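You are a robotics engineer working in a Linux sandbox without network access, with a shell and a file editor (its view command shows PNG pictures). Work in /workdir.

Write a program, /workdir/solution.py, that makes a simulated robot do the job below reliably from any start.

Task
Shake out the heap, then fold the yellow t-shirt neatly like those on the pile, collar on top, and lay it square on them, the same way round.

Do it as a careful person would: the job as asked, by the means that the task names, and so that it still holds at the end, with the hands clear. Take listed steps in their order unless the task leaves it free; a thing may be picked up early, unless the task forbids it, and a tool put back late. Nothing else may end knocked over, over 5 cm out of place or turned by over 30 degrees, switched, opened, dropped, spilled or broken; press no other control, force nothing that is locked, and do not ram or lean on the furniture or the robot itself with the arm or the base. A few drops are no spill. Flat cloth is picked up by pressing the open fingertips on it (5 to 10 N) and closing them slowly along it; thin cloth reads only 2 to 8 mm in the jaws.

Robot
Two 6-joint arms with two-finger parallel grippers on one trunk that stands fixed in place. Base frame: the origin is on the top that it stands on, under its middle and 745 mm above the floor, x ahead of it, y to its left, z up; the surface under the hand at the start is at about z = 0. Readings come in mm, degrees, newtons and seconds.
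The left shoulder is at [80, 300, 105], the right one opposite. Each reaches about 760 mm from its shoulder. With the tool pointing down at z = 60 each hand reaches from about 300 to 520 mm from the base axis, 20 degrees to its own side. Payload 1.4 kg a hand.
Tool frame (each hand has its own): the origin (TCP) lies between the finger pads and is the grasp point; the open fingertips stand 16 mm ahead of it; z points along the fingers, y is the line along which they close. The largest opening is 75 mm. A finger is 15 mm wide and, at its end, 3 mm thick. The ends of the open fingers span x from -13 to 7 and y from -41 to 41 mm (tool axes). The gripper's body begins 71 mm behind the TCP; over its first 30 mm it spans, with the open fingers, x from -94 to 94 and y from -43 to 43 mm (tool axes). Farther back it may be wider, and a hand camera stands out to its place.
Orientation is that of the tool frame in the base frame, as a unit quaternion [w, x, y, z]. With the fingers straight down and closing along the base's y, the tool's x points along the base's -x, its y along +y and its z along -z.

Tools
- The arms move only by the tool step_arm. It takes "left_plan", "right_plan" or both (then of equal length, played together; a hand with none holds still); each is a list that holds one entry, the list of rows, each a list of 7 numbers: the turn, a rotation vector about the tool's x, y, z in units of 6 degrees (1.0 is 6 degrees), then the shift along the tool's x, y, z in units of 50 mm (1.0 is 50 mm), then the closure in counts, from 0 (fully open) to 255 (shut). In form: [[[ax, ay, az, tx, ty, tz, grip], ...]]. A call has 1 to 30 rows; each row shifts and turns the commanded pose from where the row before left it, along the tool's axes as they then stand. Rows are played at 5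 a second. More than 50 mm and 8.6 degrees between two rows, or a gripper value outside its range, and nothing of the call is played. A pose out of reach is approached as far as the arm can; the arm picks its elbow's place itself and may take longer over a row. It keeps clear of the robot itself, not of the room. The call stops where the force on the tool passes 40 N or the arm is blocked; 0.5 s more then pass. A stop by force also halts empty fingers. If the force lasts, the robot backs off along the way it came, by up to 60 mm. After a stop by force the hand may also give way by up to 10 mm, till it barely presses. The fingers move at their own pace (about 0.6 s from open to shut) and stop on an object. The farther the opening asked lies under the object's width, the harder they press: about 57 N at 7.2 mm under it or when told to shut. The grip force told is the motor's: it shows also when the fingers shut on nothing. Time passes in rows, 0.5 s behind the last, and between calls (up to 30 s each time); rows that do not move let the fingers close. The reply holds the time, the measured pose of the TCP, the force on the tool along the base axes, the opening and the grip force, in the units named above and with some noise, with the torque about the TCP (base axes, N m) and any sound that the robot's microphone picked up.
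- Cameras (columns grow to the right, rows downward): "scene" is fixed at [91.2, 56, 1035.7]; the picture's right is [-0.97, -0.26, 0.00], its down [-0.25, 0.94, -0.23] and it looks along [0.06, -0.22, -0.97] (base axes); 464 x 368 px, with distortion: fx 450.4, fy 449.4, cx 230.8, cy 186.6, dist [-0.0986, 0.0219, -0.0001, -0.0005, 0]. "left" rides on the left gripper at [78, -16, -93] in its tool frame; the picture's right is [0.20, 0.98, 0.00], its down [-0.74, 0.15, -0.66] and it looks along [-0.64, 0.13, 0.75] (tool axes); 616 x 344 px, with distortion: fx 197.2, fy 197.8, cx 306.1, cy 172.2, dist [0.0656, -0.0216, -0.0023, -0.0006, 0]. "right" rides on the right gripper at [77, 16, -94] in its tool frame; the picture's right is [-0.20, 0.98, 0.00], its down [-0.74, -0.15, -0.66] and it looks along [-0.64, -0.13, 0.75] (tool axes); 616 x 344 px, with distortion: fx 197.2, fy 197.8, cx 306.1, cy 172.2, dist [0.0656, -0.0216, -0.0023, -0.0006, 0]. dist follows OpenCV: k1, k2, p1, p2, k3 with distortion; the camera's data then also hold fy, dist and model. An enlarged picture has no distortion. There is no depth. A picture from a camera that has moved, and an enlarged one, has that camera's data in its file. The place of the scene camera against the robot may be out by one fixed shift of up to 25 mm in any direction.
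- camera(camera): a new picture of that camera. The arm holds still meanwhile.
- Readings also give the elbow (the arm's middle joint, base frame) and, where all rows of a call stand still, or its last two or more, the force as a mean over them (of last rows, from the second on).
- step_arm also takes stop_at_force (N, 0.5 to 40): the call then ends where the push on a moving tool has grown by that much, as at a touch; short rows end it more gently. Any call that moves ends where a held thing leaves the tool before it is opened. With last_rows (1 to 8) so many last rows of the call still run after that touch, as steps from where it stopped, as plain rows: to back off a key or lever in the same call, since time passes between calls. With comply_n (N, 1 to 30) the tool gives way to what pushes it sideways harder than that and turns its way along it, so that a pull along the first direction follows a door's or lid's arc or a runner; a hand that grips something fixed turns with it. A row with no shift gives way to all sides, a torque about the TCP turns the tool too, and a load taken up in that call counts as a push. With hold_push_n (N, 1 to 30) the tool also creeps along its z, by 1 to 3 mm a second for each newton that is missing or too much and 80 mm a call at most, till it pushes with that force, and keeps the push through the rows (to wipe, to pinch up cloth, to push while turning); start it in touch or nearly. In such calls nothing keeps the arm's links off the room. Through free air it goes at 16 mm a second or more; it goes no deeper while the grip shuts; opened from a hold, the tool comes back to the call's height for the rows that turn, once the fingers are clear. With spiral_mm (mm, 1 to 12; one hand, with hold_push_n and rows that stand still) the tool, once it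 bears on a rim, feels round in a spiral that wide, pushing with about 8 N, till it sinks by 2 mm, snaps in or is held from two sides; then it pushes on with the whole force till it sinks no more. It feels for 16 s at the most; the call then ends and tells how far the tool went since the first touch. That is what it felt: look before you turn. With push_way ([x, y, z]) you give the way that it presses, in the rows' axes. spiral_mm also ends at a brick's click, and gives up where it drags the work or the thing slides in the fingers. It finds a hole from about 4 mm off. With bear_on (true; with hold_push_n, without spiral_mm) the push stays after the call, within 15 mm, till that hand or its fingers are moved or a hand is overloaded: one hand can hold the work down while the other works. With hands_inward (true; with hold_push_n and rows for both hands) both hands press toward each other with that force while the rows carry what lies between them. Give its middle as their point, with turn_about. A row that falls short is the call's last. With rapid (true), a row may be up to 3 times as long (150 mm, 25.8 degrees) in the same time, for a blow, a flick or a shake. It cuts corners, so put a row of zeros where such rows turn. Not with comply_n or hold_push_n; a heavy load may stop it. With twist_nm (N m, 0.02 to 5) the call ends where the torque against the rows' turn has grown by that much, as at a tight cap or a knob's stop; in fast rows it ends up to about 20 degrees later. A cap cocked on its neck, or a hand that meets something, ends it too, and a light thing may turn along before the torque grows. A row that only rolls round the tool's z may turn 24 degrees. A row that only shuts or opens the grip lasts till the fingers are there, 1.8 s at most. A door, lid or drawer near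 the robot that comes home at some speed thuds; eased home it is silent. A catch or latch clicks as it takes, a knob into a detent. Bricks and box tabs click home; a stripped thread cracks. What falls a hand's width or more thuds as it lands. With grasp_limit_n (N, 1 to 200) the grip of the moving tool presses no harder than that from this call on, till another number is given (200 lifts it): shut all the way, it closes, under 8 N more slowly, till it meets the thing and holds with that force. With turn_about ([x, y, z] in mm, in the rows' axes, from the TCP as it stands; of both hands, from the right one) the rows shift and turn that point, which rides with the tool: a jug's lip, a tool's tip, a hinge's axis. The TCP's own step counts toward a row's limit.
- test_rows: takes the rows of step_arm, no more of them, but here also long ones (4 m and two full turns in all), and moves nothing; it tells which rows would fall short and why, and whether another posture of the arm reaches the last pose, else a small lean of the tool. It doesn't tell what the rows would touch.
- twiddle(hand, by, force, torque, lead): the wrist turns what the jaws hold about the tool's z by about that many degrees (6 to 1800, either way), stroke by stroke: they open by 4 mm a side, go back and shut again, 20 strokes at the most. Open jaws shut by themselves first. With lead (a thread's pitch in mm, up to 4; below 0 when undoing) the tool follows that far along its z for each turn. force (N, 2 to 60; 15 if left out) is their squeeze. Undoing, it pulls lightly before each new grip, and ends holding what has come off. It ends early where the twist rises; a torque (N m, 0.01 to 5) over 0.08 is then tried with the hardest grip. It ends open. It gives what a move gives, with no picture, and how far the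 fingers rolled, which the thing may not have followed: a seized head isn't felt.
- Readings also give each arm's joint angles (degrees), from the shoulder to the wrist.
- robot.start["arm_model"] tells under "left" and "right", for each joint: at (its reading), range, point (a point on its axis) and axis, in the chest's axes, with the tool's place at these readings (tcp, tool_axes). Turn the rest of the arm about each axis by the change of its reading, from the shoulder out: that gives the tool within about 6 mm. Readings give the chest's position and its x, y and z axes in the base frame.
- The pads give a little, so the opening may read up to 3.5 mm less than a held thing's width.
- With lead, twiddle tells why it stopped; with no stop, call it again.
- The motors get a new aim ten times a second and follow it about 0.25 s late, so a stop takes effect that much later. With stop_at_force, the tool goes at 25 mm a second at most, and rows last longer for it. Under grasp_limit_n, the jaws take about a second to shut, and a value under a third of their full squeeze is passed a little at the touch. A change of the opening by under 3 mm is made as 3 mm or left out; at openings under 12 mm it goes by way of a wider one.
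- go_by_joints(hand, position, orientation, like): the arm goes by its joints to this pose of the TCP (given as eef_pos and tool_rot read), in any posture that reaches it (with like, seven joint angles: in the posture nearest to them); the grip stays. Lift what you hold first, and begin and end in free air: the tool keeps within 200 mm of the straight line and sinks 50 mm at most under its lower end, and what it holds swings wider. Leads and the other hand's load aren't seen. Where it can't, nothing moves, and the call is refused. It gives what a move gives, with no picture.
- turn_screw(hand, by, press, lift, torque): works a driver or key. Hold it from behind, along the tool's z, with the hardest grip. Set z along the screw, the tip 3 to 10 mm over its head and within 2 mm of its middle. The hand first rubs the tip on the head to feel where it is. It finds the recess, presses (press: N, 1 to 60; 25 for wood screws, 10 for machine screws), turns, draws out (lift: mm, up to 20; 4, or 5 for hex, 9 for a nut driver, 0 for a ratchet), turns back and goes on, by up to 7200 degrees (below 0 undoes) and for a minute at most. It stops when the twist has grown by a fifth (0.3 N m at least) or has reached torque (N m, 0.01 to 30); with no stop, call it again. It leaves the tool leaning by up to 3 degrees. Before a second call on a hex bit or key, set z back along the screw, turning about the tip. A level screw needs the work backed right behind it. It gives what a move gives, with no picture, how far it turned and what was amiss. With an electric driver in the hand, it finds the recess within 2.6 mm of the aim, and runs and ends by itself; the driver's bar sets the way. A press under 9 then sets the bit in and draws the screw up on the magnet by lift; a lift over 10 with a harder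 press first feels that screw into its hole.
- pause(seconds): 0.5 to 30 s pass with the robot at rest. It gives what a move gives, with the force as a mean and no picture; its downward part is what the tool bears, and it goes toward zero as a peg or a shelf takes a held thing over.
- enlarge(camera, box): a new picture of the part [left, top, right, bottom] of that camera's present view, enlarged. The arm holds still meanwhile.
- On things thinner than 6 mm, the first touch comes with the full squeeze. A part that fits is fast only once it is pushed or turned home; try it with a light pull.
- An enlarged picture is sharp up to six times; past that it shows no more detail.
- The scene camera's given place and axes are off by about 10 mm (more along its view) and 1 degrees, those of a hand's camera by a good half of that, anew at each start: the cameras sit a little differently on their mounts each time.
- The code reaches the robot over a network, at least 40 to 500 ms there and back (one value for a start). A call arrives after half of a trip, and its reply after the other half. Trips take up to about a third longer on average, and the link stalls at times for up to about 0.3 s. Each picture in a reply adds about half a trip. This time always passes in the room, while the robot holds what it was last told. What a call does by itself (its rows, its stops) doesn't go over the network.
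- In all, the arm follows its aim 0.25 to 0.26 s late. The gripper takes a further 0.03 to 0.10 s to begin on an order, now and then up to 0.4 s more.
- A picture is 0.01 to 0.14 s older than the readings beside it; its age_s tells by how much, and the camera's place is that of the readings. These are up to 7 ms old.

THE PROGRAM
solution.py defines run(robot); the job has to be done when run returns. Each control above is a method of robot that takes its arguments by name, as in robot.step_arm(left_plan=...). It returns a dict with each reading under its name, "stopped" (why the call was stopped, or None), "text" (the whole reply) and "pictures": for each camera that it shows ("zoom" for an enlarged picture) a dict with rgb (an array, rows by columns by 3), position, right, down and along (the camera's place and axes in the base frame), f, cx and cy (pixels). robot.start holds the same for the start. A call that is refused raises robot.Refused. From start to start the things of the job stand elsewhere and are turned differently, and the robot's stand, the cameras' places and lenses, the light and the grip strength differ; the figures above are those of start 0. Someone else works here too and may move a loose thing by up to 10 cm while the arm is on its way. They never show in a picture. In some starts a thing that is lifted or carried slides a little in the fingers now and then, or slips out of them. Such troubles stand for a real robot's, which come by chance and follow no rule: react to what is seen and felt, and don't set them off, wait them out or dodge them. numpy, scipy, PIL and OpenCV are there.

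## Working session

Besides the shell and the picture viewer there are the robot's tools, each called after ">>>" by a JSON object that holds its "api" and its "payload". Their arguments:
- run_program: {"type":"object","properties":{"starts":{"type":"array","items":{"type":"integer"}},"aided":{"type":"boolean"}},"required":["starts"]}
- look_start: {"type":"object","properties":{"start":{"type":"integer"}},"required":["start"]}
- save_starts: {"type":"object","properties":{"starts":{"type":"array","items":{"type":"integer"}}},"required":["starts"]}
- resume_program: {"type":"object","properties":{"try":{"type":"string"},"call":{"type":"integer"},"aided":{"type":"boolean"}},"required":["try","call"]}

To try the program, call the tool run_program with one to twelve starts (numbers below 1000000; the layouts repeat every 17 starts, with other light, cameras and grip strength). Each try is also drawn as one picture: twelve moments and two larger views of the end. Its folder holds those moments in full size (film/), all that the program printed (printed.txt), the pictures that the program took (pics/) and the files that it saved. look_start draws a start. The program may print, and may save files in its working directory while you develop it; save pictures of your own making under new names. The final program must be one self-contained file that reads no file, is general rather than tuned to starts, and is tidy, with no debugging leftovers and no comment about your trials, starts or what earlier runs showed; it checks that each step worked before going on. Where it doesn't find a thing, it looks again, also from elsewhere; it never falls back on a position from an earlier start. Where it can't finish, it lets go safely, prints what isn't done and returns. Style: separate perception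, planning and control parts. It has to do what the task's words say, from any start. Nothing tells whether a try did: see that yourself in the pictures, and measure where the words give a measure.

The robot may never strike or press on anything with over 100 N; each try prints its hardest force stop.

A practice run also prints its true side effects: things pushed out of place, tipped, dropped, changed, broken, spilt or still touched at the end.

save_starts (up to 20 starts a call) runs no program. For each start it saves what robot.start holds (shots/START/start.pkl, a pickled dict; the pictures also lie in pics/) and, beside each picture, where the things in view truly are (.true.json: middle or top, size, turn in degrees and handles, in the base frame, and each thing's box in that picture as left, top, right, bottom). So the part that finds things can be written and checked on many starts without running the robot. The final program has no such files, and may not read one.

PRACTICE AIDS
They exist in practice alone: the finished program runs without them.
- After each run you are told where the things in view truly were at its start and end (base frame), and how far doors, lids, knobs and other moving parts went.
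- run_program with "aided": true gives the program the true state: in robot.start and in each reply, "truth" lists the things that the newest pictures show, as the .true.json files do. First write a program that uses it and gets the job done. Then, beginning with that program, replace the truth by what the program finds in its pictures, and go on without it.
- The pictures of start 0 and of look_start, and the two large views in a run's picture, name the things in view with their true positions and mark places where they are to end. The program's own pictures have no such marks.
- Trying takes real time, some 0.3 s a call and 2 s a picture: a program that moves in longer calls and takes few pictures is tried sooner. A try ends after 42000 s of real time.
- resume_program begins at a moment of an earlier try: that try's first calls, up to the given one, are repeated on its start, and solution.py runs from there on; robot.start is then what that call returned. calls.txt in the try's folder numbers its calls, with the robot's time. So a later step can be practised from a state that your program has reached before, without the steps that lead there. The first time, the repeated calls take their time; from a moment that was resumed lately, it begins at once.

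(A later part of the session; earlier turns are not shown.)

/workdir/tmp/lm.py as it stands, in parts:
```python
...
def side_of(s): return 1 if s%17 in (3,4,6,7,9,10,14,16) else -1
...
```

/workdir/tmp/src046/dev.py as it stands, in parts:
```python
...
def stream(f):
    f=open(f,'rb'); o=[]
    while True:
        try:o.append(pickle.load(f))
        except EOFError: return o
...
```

```bash
cd /workdir/tmp; python w1.py 037,038,040 2>&1 | cut -c1-10,44-200; grep -n "^HOLDS\|TAUT" src037/i_plans.py src038/i_plans.py src040/i_plans.py src042/i_plans.py| cut -c1-220
```

```text
037 153 R  | packet  414  -19  4 |  413  -37 -2 | top  401   12 55 |  383  -51 64 | neck [401  40] apart -6 18 63
037 154 R  | packet  382  -20 23 |  396   -2 22 | top  371    3 60 |  388    1 55 | neck [428   2] apart -20 -18 2
037 158 R  | packet  370    2 13 |  415   -2 22 | top  371   60 51 |  374  -20 56 | neck [419  19] apart 3 4 80
037 165 R  | packet  411   -9  6 |  407  -17 15 | top  397   71 51 |  358  -85 61 | neck [420  32] apart 7 8 156
037 156 L  | packet  368   -6 17 |  405  -40 12 | top  413   71 58 |  397  -94 55 | neck [418   0] apart 28 34 165
037 157 L  | packet  393    2 21 |  408  -40  7 | top  399   44 56 |  397  -88 52 | neck [420   9] apart 23 42 132
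037 159 L  | packet  406   20  6 |  437  -54 11 | top  400   31 57 |  428  -77 61 | neck [415  16] apart 22 74 108
037 160 L  | packet  416  -14 11 |  412  -58  8 | top  426   37 52 |  396  -77 72 | neck [435   3] apart 9 44 114
037 162 L  | packet  402   -4  4 |  400  -94 12 | top  426   51 57 |  430  -76 62 | neck [430  40] apart 30 90 127
037 167 L  | packet  402   37  8 |  416  -27  8 | top  410   63 55 |  384  -66 56 | neck [418 -41] apart 33 64 129
037 169 L  | packet  399   -6 21 |  401  -53 13 | top  404   42 51 |  383  -85 52 | neck [433 -46] apart 49 47 127
038 172 R  | packet  385   18 24 |  364   -1 27 | top  385   33 57 |  360  -64 53 | neck [444  -6] apart 12 19 97
038 178 R  | packet  410   -5 12 |  399  -23 17 | top  405   36 56 |  384  -20 60 | neck [417   8] apart 14 18 56
038 181 R  | packet  392   46  7 |  436  -34 -7 | top  375   63 53 |  398  -62 56 | neck [400  -4] apart 31 80 125
038 185 R  | packet  408    2 18 |  417  -12 13 | top  394    3 52 |  387  -39 56 | neck [444 -14] apart 4 14 42
038 173 L  | packet  385   26 13 |  395  -47 19 | top  403   61 55 |  387  -89 55 | neck [422  -9] apart 30 73 150
038 174 L  | packet  393    4 13 |  393  -17 13 | top  374   52 63 |  376  -73 62 | neck [411 -22] apart 23 21 125
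038 176 L  | packet  398   18  9 |  423  -18  5 | top  397   30 58 |  397  -69 54 | neck [423 -36] apart 4 36 99
038 177 L  | packet  362    7 23 |  407  -57  9 | top  395   79 45 |  396  -98 57 | neck [450 -85] apart 15 64 177
038 179 L  | packet  414   22  5 |  409  -14  5 | top  408   73 59 |  395  -28 63 | neck [418 -23] apart 11 36 101
038 184 L  | packet  402   27 13 |  420  -24  4 | top  410   24 55 |  390  -52 55 | neck [410 -51] apart 20 51 76
038 186 L  | packet  381   20 20 |  369  -25 12 | top  382   98 59 |  373  -51 55 | neck [423 -27] apart 14 45 149
040 187 R  | packet  414   24  8 |  387  -37 24 | top  409   91 51 |  361  -45 53 | neck [429 -28] apart 40 61 136
040 189 R  | packet  391   50  6 |  409  -11 13 | top  392   31 67 |  363  -59 54 | neck [424  -9] apart 54 61 90
040 192 R  | packet  414   28-17 |  420   15-17 | top  384   58 55 |  400  -47 56 | neck [411   8] apart 5 13 105
040 199 R  | packet  441   19-29 |  437   -2-29 | top  377   45 55 |  352  -57 68 | neck [395 -34] apart 19 21 102
040 190 L  | packet  363   20 12 |  390   12 26 | top  386  110 47 |  381  -27 66 | neck [408  -7] apart 16 8 137
040 191 L  | packet  389   34  7 |  396  -19 15 | top  381  120 51 |  400  -74 61 | neck [408  23] apart 32 53 194
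040 193 L  | packet  409   29  4 |  431  -51 10 | top  413   35 56 |  408  -79 56 | neck [423 -16] apart 20 80 114
040 194 L  | packet  397  -15 10 |  417  -62 14 | top  411   60 54 |  412  -72 59 | neck [419  -9] apart 12 47 132
040 196 L  | packet  380    0 10 |  407  -33 11 | top  409   92 51 |  407  -58 57 | neck [414   5] apart 31 33 150
040 197 L  | packet  408    7 11 |  407  -25  6 | top  436   65 60 |  413 -101 55 | neck [433 -10] apart 23 32 166
040 203 L  | packet  385   20 10 |  390  -18 18 | top  401   97 47 |  376  -59 68 | neck [414  -1] apart 19 38 156
src037/i_plans.py:9:RELEASE_LEAN, TAUT = 45.0, 13.0
src037/i_plans.py:206:    spreads = np.r_[1.0, np.full(len(course) - 1, 1 + TAUT / span)]
src038/i_plans.py:8:CORNER_INSET, OVERHANG, STROKE_ROOM, RELEASE_LEAN, TAUT = 15.0, 15.0, 25.0, 45.0, 13.0
src038/i_plans.py:11:HOLDS = ((135, 9, 9), (144, 9, 9), (144, 27, 0), (144, 18, 9), (144, 27, 9), (135, 27, 18), (135, 45, 45), (150, 45, 45), (120, 45, 45))
src038/i_plans.py:215:    spreads = np.r_[1.0, np.full(len(course) - 1, 1 + TAUT / span)]
src040/i_plans.py:8:CORNER_INSET, OVERHANG, STROKE_ROOM, RELEASE_LEAN, TAUT, HEADWAY = 21.0, 15.0, 25.0, 45.0, 13.0, 35.0
src040/i_plans.py:11:HOLDS = ((120, 9, 9), (120, 9, 18), (128, 9, 9), (128, 9, 18), (120, 9, 27), (135, 9, 9), (128, 18, 18), (135, 18, 18), (135, 27, 27),
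src040/i_plans.py:219:    spreads = np.r_[1.0, np.full(len(course) - 1, 1 + TAUT / span)]
src042/i_plans.py:8:CORNER_INSET, OVERHANG, STROKE_ROOM, RELEASE_LEAN, TAUT, HEADWAY = 21.0, 15.0, 25.0, 45.0, 23.0, 35.0
src042/i_plans.py:11:HOLDS = ((128, 9, 9), (128, 9, 18), (135, 9, 9), (120, 9, 9), (120, 9, 18), (135, 9, 18), (128, 9, 27), (128, 18, 18), (135, 18, 18),
src042/i_plans.py:219:    spreads = np.r_[1.0, np.full(len(course) - 1, 1 + TAUT / span)]
```

```bash
cd /workdir/tmp; python - <<'E'
from lm import *
import glob
for d in sorted(glob.glob('/workdir/runs/040_start*')):
    M=stream(d+'/maps.pkl'); P=[m for m in M if m[0][8:-4] in('p5','top')]
    if len(P)<5: continue
    h=[m for m in M if m[0][8:-4]=='half' and m[0]<P[0][0]][-1]
    print(d[-3:],'RL'[side_of(int(d[-3:]))>0])
    for m in [h]+P[:5]:
        y=[t for t in m[3] if 'yellow' in t['name']][0]; c=np.array(y['own_corners']); n=np.array(y['neck'])
        print('  ',m[0],'apart',np.linalg.norm(c[0]-c[1]).round(),'cuffs',np.linalg.norm(c[2]-c[3]).round(),'h-n',(c[0]-n).round(),'i-n',(c[1]-n).round(),'n',n.round())
E
```

```text
187 R
   map_246_half.png apart 68.0 cuffs 93.0 h-n [ -2. -52.  20.] i-n [-39.   3.  36.] n [569.  41. -12.]
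   map_274_p5.png apart 69.0 cuffs 93.0 h-n [ 43. -52.  31.] i-n [22.  7. 61.] n [486.  19.  81.]
   map_278_p5.png apart 132.0 cuffs 60.0 h-n [ 75. -16.  48.] i-n [17. 95.  5.] n [ 244. -293.   79.]
   map_282_p5.png apart 135.0 cuffs 82.0 h-n [  23. -120.    7.] i-n [64.  3. 44.] n [ 242. -216.    7.]
   map_286_p5.png apart 140.0 cuffs 80.0 h-n [  28. -120.    9.] i-n [68. 14. 10.] n [ 277. -219.   45.]
   map_294_top.png apart 144.0 cuffs 79.0 h-n [  25. -118.    2.] i-n [67. 20.  4.] n [ 280. -225.   49.]
189 R
   map_247_half.png apart 63.0 cuffs 59.0 h-n [-28. -55.   4.] i-n [-4.  3. 11.] n [556. -28.   2.]
   map_310_p5.png apart 66.0 cuffs 39.0 h-n [ 18. -43.  30.] i-n [47. 15. 43.] n [474. -11.  95.]
   map_314_p5.png apart 80.0 cuffs 36.0 h-n [ 19. -43.  31.] i-n [46. 32. 41.] n [ 239. -238.   82.]
   map_318_p5.png apart 87.0 cuffs 34.0 h-n [ 21. -42.  35.] i-n [60. 36. 41.] n [ 237. -236.   10.]
   map_322_p5.png apart 97.0 cuffs 39.0 h-n [ 28. -45.  18.] i-n [67. 42.  3.] n [ 281. -240.   51.]
   map_330_top.png apart 96.0 cuffs 40.0 h-n [ 26. -44.  16.] i-n [67. 42.  3.] n [ 281. -240.   51.]
190 L
   map_241_half.png apart 31.0 cuffs 73.0 h-n [-23.  48.  10.] i-n [-15.  21.  24.] n [ 291. -228.    2.]
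   map_279_p5.png apart 148.0 cuffs 44.0 h-n [-117.  -58.    1.] i-n [ 25. -17.   5.] n [ 326. -117.  113.]
   map_283_p5.png apart 133.0 cuffs 51.0 h-n [-37. 108.   4.] i-n [-25. -24.   2.] n [550. 188. 105.]
   map_287_p5.png apart 137.0 cuffs 64.0 h-n [-71.  96.   5.] i-n [-26. -28.  43.] n [556. 191.  13.]
   map_291_p5.png apart 139.0 cuffs 59.0 h-n [-55. 107.  -3.] i-n [-20. -27.  13.] n [504. 177.  53.]
   map_300_top.png apart 139.0 cuffs 59.0 h-n [-55. 106.  -5.] i-n [-20. -27.  14.] n [505. 177.  52.]
193 L
   map_257_half.png apart 83.0 cuffs 109.0 h-n [-8. 18.  2.] i-n [ 69. -13.   8.] n [ 279. -239.    2.]
   map_284_p5.png apart 93.0 cuffs 119.0 h-n [-46. -57.  -1.] i-n [ 41. -25.  10.] n [ 334. -105.  104.]
   map_288_p5.png apart 94.0 cuffs 97.0 h-n [-32.  46.  -7.] i-n [  8. -38.   8.] n [566. 170. 101.]
   map_292_p5.png apart 99.0 cuffs 105.0 h-n [-36.  34.   8.] i-n [  1. -58.   8.] n [566. 191.   2.]
   map_296_p5.png apart 114.0 cuffs 111.0 h-n [-29.  43.   4.] i-n [ 11. -64.   5.] n [519. 172.  51.]
   map_304_top.png apart 114.0 cuffs 110.0 h-n [-28.  43.   5.] i-n [ 11. -64.   5.] n [519. 172.  51.]
196 L
   map_227_half.png apart 43.0 cuffs 120.0 h-n [ 2. 31.  8.] i-n [34.  2.  9.] n [ 297. -221.    2.]
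   map_253_p5.png apart 142.0 cuffs 84.0 h-n [-71. -51. -14.] i-n [61. -6. 10.] n [ 331. -103.  105.]
   map_257_p5.png apart 128.0 cuffs 73.0 h-n [-25.  80. -20.] i-n [ 10. -41.   4.] n [548. 144. 108.]
   map_261_p5.png apart 155.0 cuffs 74.0 h-n [-38.  91.   7.] i-n [ -7. -61.  16.] n [552. 153.  13.]
   map_265_p5.png apart 150.0 cuffs 77.0 h-n [-16.  85.   1.] i-n [  3. -64.   6.] n [500. 155.  51.]
   map_272_top.png apart 150.0 cuffs 77.0 h-n [-17.  85.   0.] i-n [  2. -64.   6.] n [501. 155.  51.]
203 L
   map_226_half.png apart 40.0 cuffs 88.0 h-n [-14.  26.   8.] i-n [24. 18. 16.] n [ 276. -228.    2.]
   map_258_p5.png apart 142.0 cuffs 95.0 h-n [-100.  -37.  -11.] i-n [ 37. -24.  24.] n [ 335. -121.  115.]
   map_262_p5.png apart 145.0 cuffs 85.0 h-n [-61.  98.  -6.] i-n [-27. -41.  20.] n [572. 170. 110.]
   map_266_p5.png apart 152.0 cuffs 90.0 h-n [-50.  85.   5.] i-n [-20. -61.  37.] n [546. 180.  11.]
   map_270_p5.png apart 159.0 cuffs 91.0 h-n [-37.  90.  -2.] i-n [-19. -67.  17.] n [498. 174.  51.]
   map_280_top.png apart 159.0 cuffs 91.0 h-n [-39.  91.  -4.] i-n [-21. -66.  17.] n [500. 173.  51.]
```

```bash
cd /workdir/tmp; cat devbuild.py; echo ------; cat build.py; echo -----; for s in 258 254 246 243; do echo $s; grep -n "# pile\|# take\|# pinched\|# located half\|# margins\|# corrected" ../runs/046_start$s/log.txt | tail -14 | cut -c1-250; done
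```

```text
# devbuild.py 'V-dict source' : self-contained dev solution.py
import re,sys
order='a_head b_sight g_shirt c_reach d_calib i_plans e_arms f_station h_moves j_job'.split()
s='\n\n\n'.join('\n'.join(l for l in open(f'/workdir/src/{m}.py').read().split('\n') if not re.match(r'from [a-z]_\w+ import \*',l)).strip('\n') for m in order)
s=s.replace('def run(robot):','def run_job(robot):')
d=open('/workdir/src/dev.py').read()
d=d[:d.index('def dry(J):')]+'def dry(J): pass\n'+d[d.index('def things(robot):'):]
d=d.replace('import b_sight\n','b_sight=ME\n').replace('import cv2,j_job as j\n','j=ME\n')
s+="\n\nME=type('M',(),{'__getattr__':lambda s,n:globals()[n]})()\n"+d+"\ndef run(robot):\n    V.clear(); n=start_no(); V.update("+sys.argv[1]+")\n    guarded(run_job)(robot)\n"
compile(s,'solution','exec'); open('/workdir/solution.py','w').write(s); print(s.count('\n'),'lines')
------
# build.py [out] -> one tidy file
import re,sys
order='a_head b_sight g_shirt c_reach d_calib i_plans e_arms f_station h_moves j_job'.split()
parts=[]
for m in order:
    L=[l for l in open(f'/workdir/src/{m}.py').read().split('\n') if not l.endswith('# DEV') and not re.match(r'from [a-z]_\w+ import \*',l)]
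    parts.append('\n'.join(L).strip('\n'))
s='\n\n\n'.join(parts)+'\n'
assert 'V[' not in s and 'DEV' not in s and '.note(' not in s
compile(s,'solution','exec'); open(sys.argv[1] if len(sys.argv)>1 else '/workdir/tmp/built.py','w').write(s); print(s.count('\n'),'lines; longest',max(map(len,s.split('\n'))))
-----
258
304:# corrected 1.0 {'right': array([-4. ,  0.3]), 'left': array([-2. ,  2.2])}
322:# take {'left': array([369.4, 147. ,  16.3, -64.1,  -5.9, -11.8]), 'right': array([266.7, 138.8,  15.5,  52.9,  32.5,  25.6])} {'left': array([ 354.1, -172.9,   33.1,   52.9,    2.3,  -26.8]), 'right': array([ 248. , -189.2,   28.5,  -51.1,   24.
332:# pinched left SlantScoop 47 lag -1.3 gap 4.8 [-2.5  2.1 -1.9]
333:# pinched right SlantScoop 53 lag 2.3 gap 2.2 [-1.9  1.3  2.6]
342:# pinched right SlantScoop 53 lag 1.9 gap 2.6 [ 2.8 -6.5  3. ]
345:# corrected 1.0 {'left': array([-2.7, -1.9]), 'right': array([3.7, 6. ])}
359:# located half [308.9 185.6] -92.0 0.8 34010.0
363:# pile [ 97.2 541.5] -3.0 0.95 34731.0 [293.9   0.2] [('t-s', 295.0, -122.0, 58.0), ('pin', 94.0, 536.0, -92.0), ('gre', 104.0, 537.0, -95.0), ('oar', 100.0, 540.0, -93.0)]
381:# pile [403.  127.6] 11.3 0.95 35470.0 [292.6   0.6] [('t-s', 295.0, -122.0, 58.0), ('pin', 401.0, 131.0, -78.0), ('gre', 411.0, 144.0, -81.0), ('oar', 404.0, 138.0, -79.0)]
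384:# take {'left': array([229.6, -60.8,  14.8,   7. ,  45.4,  -9. ]), 'right': array([366.7, -63.7,  15.8, -11. ,  -6.7, -13.5])} {'left': array([291.4, 177.3,  79.1, -81.7,  52.1, -24.7]), 'right': array([338.6,  22.5,  79.5, -63.7,  35.9,  35.6])}
392:# pinched left Scoop 48 lag -6.4 gap 5.2 [ 8.7 -5.4  8.6]
393:# pinched right Scoop 48 lag -3.0 gap 7.4 [-8.7 -1.4  0.1]
396:# corrected 1.0 {'left': array([ 7.5, -7. ]), 'right': array([-0.9,  8.7])}
411:# margins [ -1.4  10.2 -14.8   0.1] [313.8 -11.8] [('t-s', 393.0, 123.0, 91.0), ('pin', 401.0, 131.0, -78.0), ('gre', 411.0, 144.0, -81.0), ('oar', 404.0, 138.0, -79.0)]
254
298:# take {'left': array([358.2, 141.3,  16.1, -65. ,  -7.8,  -8.1]), 'right': array([262.1, 134.4,  15.5,  52. ,  32.9,  25. ])} {'left': array([ 338.1, -178.7,   33.1,   52. ,    1.9,  -26.8]), 'right': array([ 240.3, -192.5,   30.4,  -70. ,   19.
306:# pinched left SlantScoop 47 lag 3.1 gap 2.5 [ 1.6  4.  -0.7]
307:# pinched right SlantScoop 53 lag 4.7 gap 2.8 [-5.   1.3  5.1]
321:# pinched left SlantScoop 47 lag 0.1 gap 3.5 [-8.5 -1.1 -0.6]
322:# pinched right SlantScoop 53 lag 2.4 gap 4.2 [ 3.3 -5.   4.5]
325:# corrected 1.0 {'left': array([-8.4,  2. ]), 'right': array([4.1, 4.5])}
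339:# located half [311.9 185.1] -92.2 0.96 34655.0
343:# pile [152.6 573.8] -5.4 0.97 36017.0 [289.    1.5] [('t-s', 294.0, -122.0, 49.0), ('pin', 149.0, 578.0, -96.0), ('gre', 159.0, 575.0, -98.0), ('oar', 154.0, 582.0, -97.0)]
362:# pile [402.4 132.7] 10.2 0.98 36266.0 [288.9   1.4] [('t-s', 294.0, -122.0, 49.0), ('gre', 399.0, 148.0, -83.0), ('pin', 396.0, 135.0, -80.0), ('oar', 392.0, 143.0, -82.0)]
365:# take {'left': array([232.9, -60.2,  15.3,   6.8,  41.4,  -9.7]), 'right': array([368.7, -63.6,  15.5, -20.2,  -5. , -13.6])} {'left': array([291.4, 184.4,  79.1, -82.8,  51.6, -25.7]), 'right': array([337.1,  27.5,  79.5, -55.8,  30.7,  40.2])}
374:# pinched left Scoop 48 lag -4.6 gap 6.0 [ 5.8 -3.9  7.7]
375:# pinched right Scoop 48 lag -2.3 gap 6.5 [-7.8  0.4 -0.9]
378:# corrected 1.0 {'left': array([ 5.2, -4.7]), 'right': array([-2.3,  7.4])}
397:# margins [-5.1 20.6 -3.8 -7.9] [304.1  -8.4] [('t-s', 393.0, 125.0, 94.0), ('gre', 399.0, 148.0, -83.0), ('pin', 396.0, 134.0, -80.0), ('oar', 392.0, 142.0, -82.0)]
246
297:# pinched right Scoop 38 lag 6.5 gap 2.5 [0.3 7.4 4.2]
300:# corrected 1.0 {'left': array([-1.4,  1.6]), 'right': array([-0.6, -7.4])}
317:# take {'left': array([ 175.8,   44.7,   15.8, -110.7,   -1.5,  -37.9]), 'right': array([182.1, -65.9,  15.8, 105.3,   2.1,  37.9])} {'left': array([528. ,  28.3,  32.8, -65.7,  16.5, -36.5]), 'right': array([513.6, -89.8,  32.3,  76.3,  10.4,  4
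330:# pinched left Scoop 45 lag -2.5 gap 3.5 [ 1.1 -4.2  6. ]
331:# pinched right Scoop 45 lag -0.7 gap 3.2 [-1.2  7.   7.9]
334:# corrected 1.0 {'left': array([-1.4, -4.1]), 'right': array([2.1, 6.8])}
347:# located half [139.3 -14.2] -1.2 0.85 31783.0
351:# pile [ 378.6 -578.8] -155.1 0.97 36611.0 [290.1  -0.1] [('t-s', 444.0, -18.0, 58.0), ('pin', 380.0, -575.0, 116.0), ('gre', 373.0, -581.0, 113.0), ('oar', 377.0, -582.0, 114.0)]
369:# pile [ 403.2 -239.9] -171.7 0.99 37622.0 [286.8   1.3] [('t-s', 444.0, -18.0, 58.0), ('pin', 404.0, -236.0, 98.0), ('gre', 393.0, -248.0, 96.0), ('oar', 399.0, -243.0, 97.0)]
373:# take {'left': array([ 393. ,   50.5,   15.7, -100.2,    7.9,  -38. ]), 'right': array([389. , -87.1,  16.3,  97.8,  12.7,  13.9])} {'right': array([ 483.5, -307. ,   83.8,   85.8,   18.5,    6.7]), 'left': array([ 470.8, -147.4,   82. ,  -85.2,
387:# pinched right Scoop 48 lag -9.1 gap 6.0 [8.8 2.8 2.4]
388:# pinched left Scoop 48 lag -7.5 gap 7.0 [  5.8 -10.4   4.6]
391:# corrected 1.0 {'right': array([-9. ,  2.2]), 'left': array([ -5.1, -10.8])}
406:# margins [-1.  23.   5.4 -5.5] [300.3   9.2] [('t-s', 411.0, -237.0, 89.0), ('pin', 405.0, -236.0, 98.0), ('gre', 393.0, -248.0, 96.0), ('oar', 399.0, -243.0, 97.0)]
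243
272:# pinched right Scoop 33 lag -0.8 gap 3.3 [ 2.6  0.7 -1.6]
273:# corrected 1.0 {'right': array([ 2.6, -0.8])}
287:# take {'left': array([ 167.3,   50.4,   15.4, -111. ,   -3.1,  -41.6]), 'right': array([173.1, -79.4,  16.6, 105. ,   6.4,  22.4])} {'left': array([519.1,  40.2,  32.3, -75. ,  11.4, -42.5]), 'right': array([499.1, -96.1,  33.9,  69. ,   8.6,  2
302:# pinched left Scoop 45 lag -2.0 gap 3.0 [ 0.5 -4.3  6. ]
303:# pinched right Scoop 45 lag -11.2 gap 3.6 [10.4  4.5  7.5]
306:# corrected 1.0 {'left': array([-0.8, -4.3]), 'right': array([-9.8,  5.5])}
321:# located half [133.4  -2. ] -2.5 0.85 36166.0
325:# pile [ 303.1 -488.4] 178.4 0.91 34706.0 [288.8  -0.2] [('t-s', 452.0, -23.0, 48.0), ('pin', 309.0, -489.0, 89.0), ('gre', 299.0, -491.0, 86.0), ('oar', 303.0, -493.0, 88.0)]
341:# pile [ 376.1 -231.2] 179.8 0.98 36087.0 [287.6   1.4] [('t-s', 452.0, -23.0, 48.0), ('pin', 382.0, -234.0, 90.0), ('gre', 372.0, -238.0, 87.0), ('oar', 377.0, -240.0, 88.0)]
344:# take {'left': array([ 386.3,   56.7,   15.7, -101.5,    7. ,  -38.2]), 'right': array([379.1, -80.8,  16.3,  96.5,  13. ,  13.6])} {'right': array([ 448.9, -316.2,   84.5,   68.3,   11.8,   29.7]), 'left': array([ 457.8, -149.7,   82. ,  -93.7,
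352:# pinched right Scoop 48 lag -6.7 gap 6.6 [6.6 1.7 1.7]
353:# pinched left Scoop 48 lag -6.8 gap 8.7 [ 5.2 -8.2  4. ]
356:# corrected 1.0 {'right': array([-6.4,  2.4]), 'left': array([-6.1, -7.6])}
371:# margins [ 6.2 17.2 -3.3  0.9] [296.7   9.1] [('t-s', 395.0, -234.0, 90.0), ('pin', 382.0, -234.0, 90.0), ('gre', 372.0, -238.0, 87.0), ('oar', 377.0, -240.0, 88.0)]
```

```bash
cd /workdir/tmp; cat lm.py | head -50; for s in 258 254 246 243; do awk '/^[0-9]+ /{n=$1} /^# pile \[/{print FILENAME, n}' ../runs/046_start$s/log.txt; done; sed -n 376,412p ../runs/046_start258/log.txt | cut -c1-230
```

```text
import sys,glob,time; sys.path.insert(0,'/workdir/src')
from g_shirt import *
from dev import stream
class T(TableMap):
    z=4.0
    def __init__(s): pass
def load(f):
    t=T(); t.rgb=np.zeros(MAP_SHAPE+(3,),np.uint8); t.rgb[120:,420:1380]=cv2.imread(f)[::-1,::-1,::-1]; t.seen=ndimage.binary_closing(t.rgb.max(-1)>0,iterations=2); return t
def each(pat,names=None):
    for d in sorted(glob.glob('/workdir/runs/'+pat),key=lambda r:(r.split('_')[0],int(r.split('start')[-1].split('_')[0]))):
        try: M=stream(d+'/maps.pkl')
        except FileNotFoundError: continue
        for f,marks,lines,truth in M:
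            if names and f[8:-4] not in names: continue
            y=[t for t in truth or [] if 'yellow' in t['name']]
            yield d.split('/')[-1]+' '+f[4:-4],load(d+'/'+f),y[0] if y else None
class Sheet:
    def __init__(s,sc=.5,box=(60,640,-380,380)): s.ims=[]; s.sc=sc; s.box=box
    def add(s,rgb,text='',pts=(),pts2=(),box=None):
        x0,x1,y0,y1=[int(v) for v in (box if box is not None else s.box)]; P=400
        im=np.pad(rgb,((P,P),(P,P),(0,0)))[x0+140+P:x1+140+P,y0+900+P:y1+900+P][::-1,::-1,::-1]
        im=cv2.resize(np.ascontiguousarray(im),None,fx=s.sc,fy=s.sc,interpolation=cv2.INTER_AREA if s.sc<1 else cv2.INTER_CUBIC)
        for q,c,r in ((pts,(0,0,255),1),(pts2,(255,0,0),3)):
            for p in q: cv2.circle(im,(int((y1-p[1]-.5)*s.sc),int((x1-p[0]-.5)*s.sc)),r,c,-1)
        for k,t in enumerate(text.split('\n')): cv2.putText(im,t,(3,14+14*k),0,.45,(0,0,200),1)
        s.ims.append(im)
    def save(s,cols=4,name='a'):
        h=max(i.shape[0] for i in s.ims); w=max(i.shape[1] for i in s.ims); ims=[np.pad(i,((0,h-i.shape[0]),(0,w-i.shape[1]),(0,0))) for i in s.ims]
        while len(ims)%cols: ims.append(ims[0]*0)
        cv2.imwrite(f'/workdir/tmp/{name}.png',np.vstack([np.hstack(ims[i:i+cols]) for i in range(0,len(ims),cols)]))
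import json,pickle
def picture(f):
    p={k:(np.array(v) if isinstance(v,list) else v) for k,v in json.load(open(f[:-4]+'.json')).items()}; p['rgb']=cv2.imread(f)[...,::-1]; return p
def side_of(s): return 1 if s%17 in (3,4,6,7,9,10,14,16) else -1
def synth(points,F,flower=False):
    t=T(); t.rgb=np.full(MAP_SHAPE+(3,),150,np.uint8); t.seen=np.ones(MAP_SHAPE,bool)
    cv2.fillPoly(t.rgb,[(F.place(points)-MAP_ORIGIN)[:,::-1].round().astype(np.int32)],(240,200,50))
    if flower: cv2.circle(t.rgb,tuple(int(v) for v in (F.place(FLOWER)-MAP_ORIGIN)[::-1]),35,(90,110,230),-1)
    return Cloth([t])
np.set_printoptions(precision=1,suppress=True,linewidth=200)
def explain(C,now,paths,every=2):
    from c_reach import joint_angles,tool_axes,linkage,BALL_RADII,JOINT_LIMITS
    n=len(next(iter(paths.values())))
    for k in range(0,n,every):
        o=''; B={}; bad=False
        for h in SIDE:
            p=paths[h][k] if h in paths else now[h]; a,room=joint_angles(h,p[:3],tool_axes(p)); B[h]=linkage(h,a)[2]; d=np.degrees(a); m=np.minimum(d-JOINT_LIMITS[0],JOINT_LIMITS[1]-d)
            cl=C.clearance(h,B[h]); bad|=min(m.min(),room,cl)<0
            o+=f" {p.round().astype(int).tolist()} j{m.argmin()+1}:{m.min():.0f} rm{room:.0f} cl{cl:.0f} |"
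        G=np.linalg.norm(B['left'][:,None]-B['right'],axis=-1)-BALL_RADII[:,None]-BALL_RADII
../runs/046_start258/log.txt 55
../runs/046_start258/log.txt 299
../runs/046_start258/log.txt 313
../runs/046_start254/log.txt 45
../runs/046_start254/log.txt 281
../runs/046_start254/log.txt 296
../runs/046_start246/log.txt 57
../runs/046_start246/log.txt 286
../runs/046_start246/log.txt 300
../runs/046_start243/log.txt 60
../runs/046_start243/log.txt 268
../runs/046_start243/log.txt 280
309 step_arm real=3919 t=429.2 left_plan=4 | l [399.3, 129.8, 105.6] F=[0, 1, -2] gap=74.4
310 go_by_joints real=3920 t=430.2 hand=left position=[397.4079131121107, 131.48387992389263, 142.9495006785222] orientation=[0.08675425467496395, -0.23362669102379552, 0.9681332359612237, 0.02470437136041463] like=[25.1, 24.6, 0.
311 step_arm real=3921 t=432.4 left_plan=7 right_plan=7 rapid=True | l [292.9, 478.1, 175.4] F=[-1, -1, -2] gap=74.4 | r [447.7, -302.2, 123.2] F=[-2, 1, 0] gap=50.7
312 camera real=3922 t=None camera=scene TRUE own=[[286, -209, 15], [328, -222, 16], [292, -121, 21], [326, -177, 5]] neck=[311, -218, 2] open=0.23 top=58.0
313 enlarge real=3923 t=None camera=scene box=[132, 79, 277, 194] TRUE own=[[286, -209, 15], [328, -222, 16], [292, -121, 21], [326, -177, 5]] neck=[311, -218, 2] open=0.23 top=58.0
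# pile [403.  127.6] 11.3 0.95 35470.0 [292.6   0.6] [('t-s', 295.0, -122.0, 58.0), ('pin', 401.0, 131.0, -78.0), ('gre', 411.0, 144.0, -81.0), ('oar', 404.0, 138.0, -79.0)]
314 step_arm real=3930 t=439.9 left_plan=13 right_plan=13 rapid=True | l [225.6, -30.9, 78.7] F=[-1, 0, 1] gap=48.5 | r [364.1, -41.2, 87.1] F=[2, 2, 1] gap=47.7
315 camera real=3931 t=None camera=scene TRUE own=[[286, -209, 15], [328, -222, 16], [292, -121, 21], [326, -177, 5]] neck=[311, -218, 2] open=0.23 top=58.0
# take {'left': array([229.6, -60.8,  14.8,   7. ,  45.4,  -9. ]), 'right': array([366.7, -63.7,  15.8, -11. ,  -6.7, -13.5])} {'left': array([291.4, 177.3,  79.1, -81.7,  52.1, -24.7]), 'right': array([338.6,  22.5,  79.5, -63.7,
316 step_arm real=3947 t=442.1 left_plan=4 right_plan=4 | l [228.1, -32.6, 18.3] F=[-1, 0, 3] gap=48.5 | r [363.8, -40.1, 25.9] F=[1, -1, 1] gap=47.7
317 step_arm real=3967 t=443.0 left_plan=1 right_plan=1 | l [228.1, -32.1, 17.1] F=[-4, 0, 9] gap=48.5 | r [363.4, -40.0, 23.4] F=[1, 0, 4] gap=47.7
318 step_arm real=3986 t=443.8 right_plan=1 | r [362.8, -40.4, 21.3] F=[4, 3, 9] gap=47.7
319 step_arm real=4016 t=445.2 left_plan=2 right_plan=2 | l [234.8, -47.9, 16.0] F=[-2, -3, 6] gap=27.4 | r [358.9, -52.2, 21.6] F=[4, 3, 10] gap=30.0
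# mid left -1.2 -2.8 short -1.6 [-2.2 -2.7  5.8] 27.4
# mid right -1.6 0.7 short 2.2 [ 3.7  3.1 10.3] 30.0
320 step_arm real=4083 t=447.3 left_plan=4 right_plan=4 | l [238.5, -59.3, 17.9] F=[-1, 2, 8] gap=5.2 | r [353.8, -63.0, 22.6] F=[2, 1, 13] gap=7.4
# pinched left Scoop 48 lag -6.4 gap 5.2 [ 8.7 -5.4  8.6]
# pinched right Scoop 48 lag -3.0 gap 7.4 [-8.7 -1.4  0.1]
321 camera real=4088 t=None camera=left TRUE own=[[287, -212, 15], [332, -224, 15], [293, -128, 22], [328, -180, 5]] neck=[314, -221, 2] open=0.2 top=51.0
322 camera real=4099 t=None camera=right TRUE own=[[287, -212, 15], [332, -224, 15], [293, -128, 22], [328, -180, 5]] neck=[314, -221, 2] open=0.2 top=51.0
# corrected 1.0 {'left': array([ 7.5, -7. ]), 'right': array([-0.9,  8.7])}
323 step_arm real=4245 t=453.3 left_plan=24 right_plan=24 rapid=True | l [478.3, 208.0, 286.8] F=[-3, -1, -2] gap=5.2 | r [520.3, 77.4, 289.5] F=[-2, 0, 0] gap=6.3
324 step_arm real=4316 t=456.1 left_plan=10 right_plan=10 rapid=True | l [298.0, 169.2, 76.7] F=[0, 0, 2] gap=4.8 | r [329.2, 35.2, 87.5] F=[0, 2, -1] gap=6.3
325 camera real=4321 t=None camera=left TRUE own=[[470, 214, 57], [500, 59, 62], [402, 126, 61], [469, 122, 64]] neck=[492, 125, 52] open=0.25 top=98.0
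326 camera real=4334 t=None camera=right TRUE own=[[470, 214, 57], [500, 59, 62], [402, 125, 61], [469, 122, 64]] neck=[492, 125, 52] open=0.25 top=98.0
327 camera real=4342 t=None camera=scene TRUE own=[[470, 214, 57], [500, 59, 62], [402, 125, 61], [469, 122, 64]] neck=[492, 125, 51] open=0.25 top=98.0
328 step_arm real=4381 t=458.4 left_plan=3 right_plan=3 | l [282.1, 164.5, 93.8] F=[0, 0, -1] gap=52.9 | r [313.1, 29.6, 102.1] F=[1, 1, 0] gap=54.0
# opened [48, 48] [4.8, 6.3]
329 camera real=4384 t=None camera=left TRUE own=[[470, 214, 57], [500, 59, 62], [402, 125, 60], [471, 122, 63]] neck=[494, 126, 51] open=0.26 top=91.0
330 camera real=4385 t=None camera=right TRUE own=[[470, 214, 57], [500, 59, 62], [402, 125, 60], [471, 122, 63]] neck=[494, 126, 51] open=0.26 top=91.0
331 step_arm real=4389 t=460.2 left_plan=3 right_plan=3 | l [264.8, 157.5, 139.5] F=[0, 2, -2] gap=52.9 | r [295.1, 23.7, 143.5] F=[0, -1, -1] gap=54.0
332 step_arm real=4390 t=462.7 left_plan=9 right_plan=9 rapid=True | l [293.3, 478.7, 172.1] F=[-1, -2, -2] gap=52.9 | r [445.2, -303.9, 124.1] F=[-2, 0, -2] gap=54.0
333 camera real=4391 t=None camera=scene TRUE own=[[470, 214, 57], [500, 59, 62], [402, 125, 60], [471, 122, 63]] neck=[494, 126, 51] open=0.26 top=91.0
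334 enlarge real=4392 t=None camera=scene box=[132, 47, 277, 162] TRUE own=[[470, 214, 57], [500, 59, 62], [402, 125, 60], [471, 122, 63]] neck=[494, 126, 51] open=0.26 top=91.0
335 enlarge real=4393 t=None camera=scene box=[132, 104, 277, 219] TRUE own=[[470, 214, 57], [500, 59, 62], [402, 125, 60], [471, 122, 63]] neck=[494, 126, 51] open=0.26 top=91.0
# margins [ -1.4  10.2 -14.8   0.1] [313.8 -11.8] [('t-s', 393.0, 123.0, 91.0), ('pin', 401.0, 131.0, -78.0), ('gre', 411.0, 144.0, -81.0), ('oar', 404.0, 138.0, -79.0)]
336 step_arm real=4395 t=466.2 left_plan=5 rapid=True | l [372.0, 197.2, 350.0] F=[-2, 0, -3] gap=0.0
```

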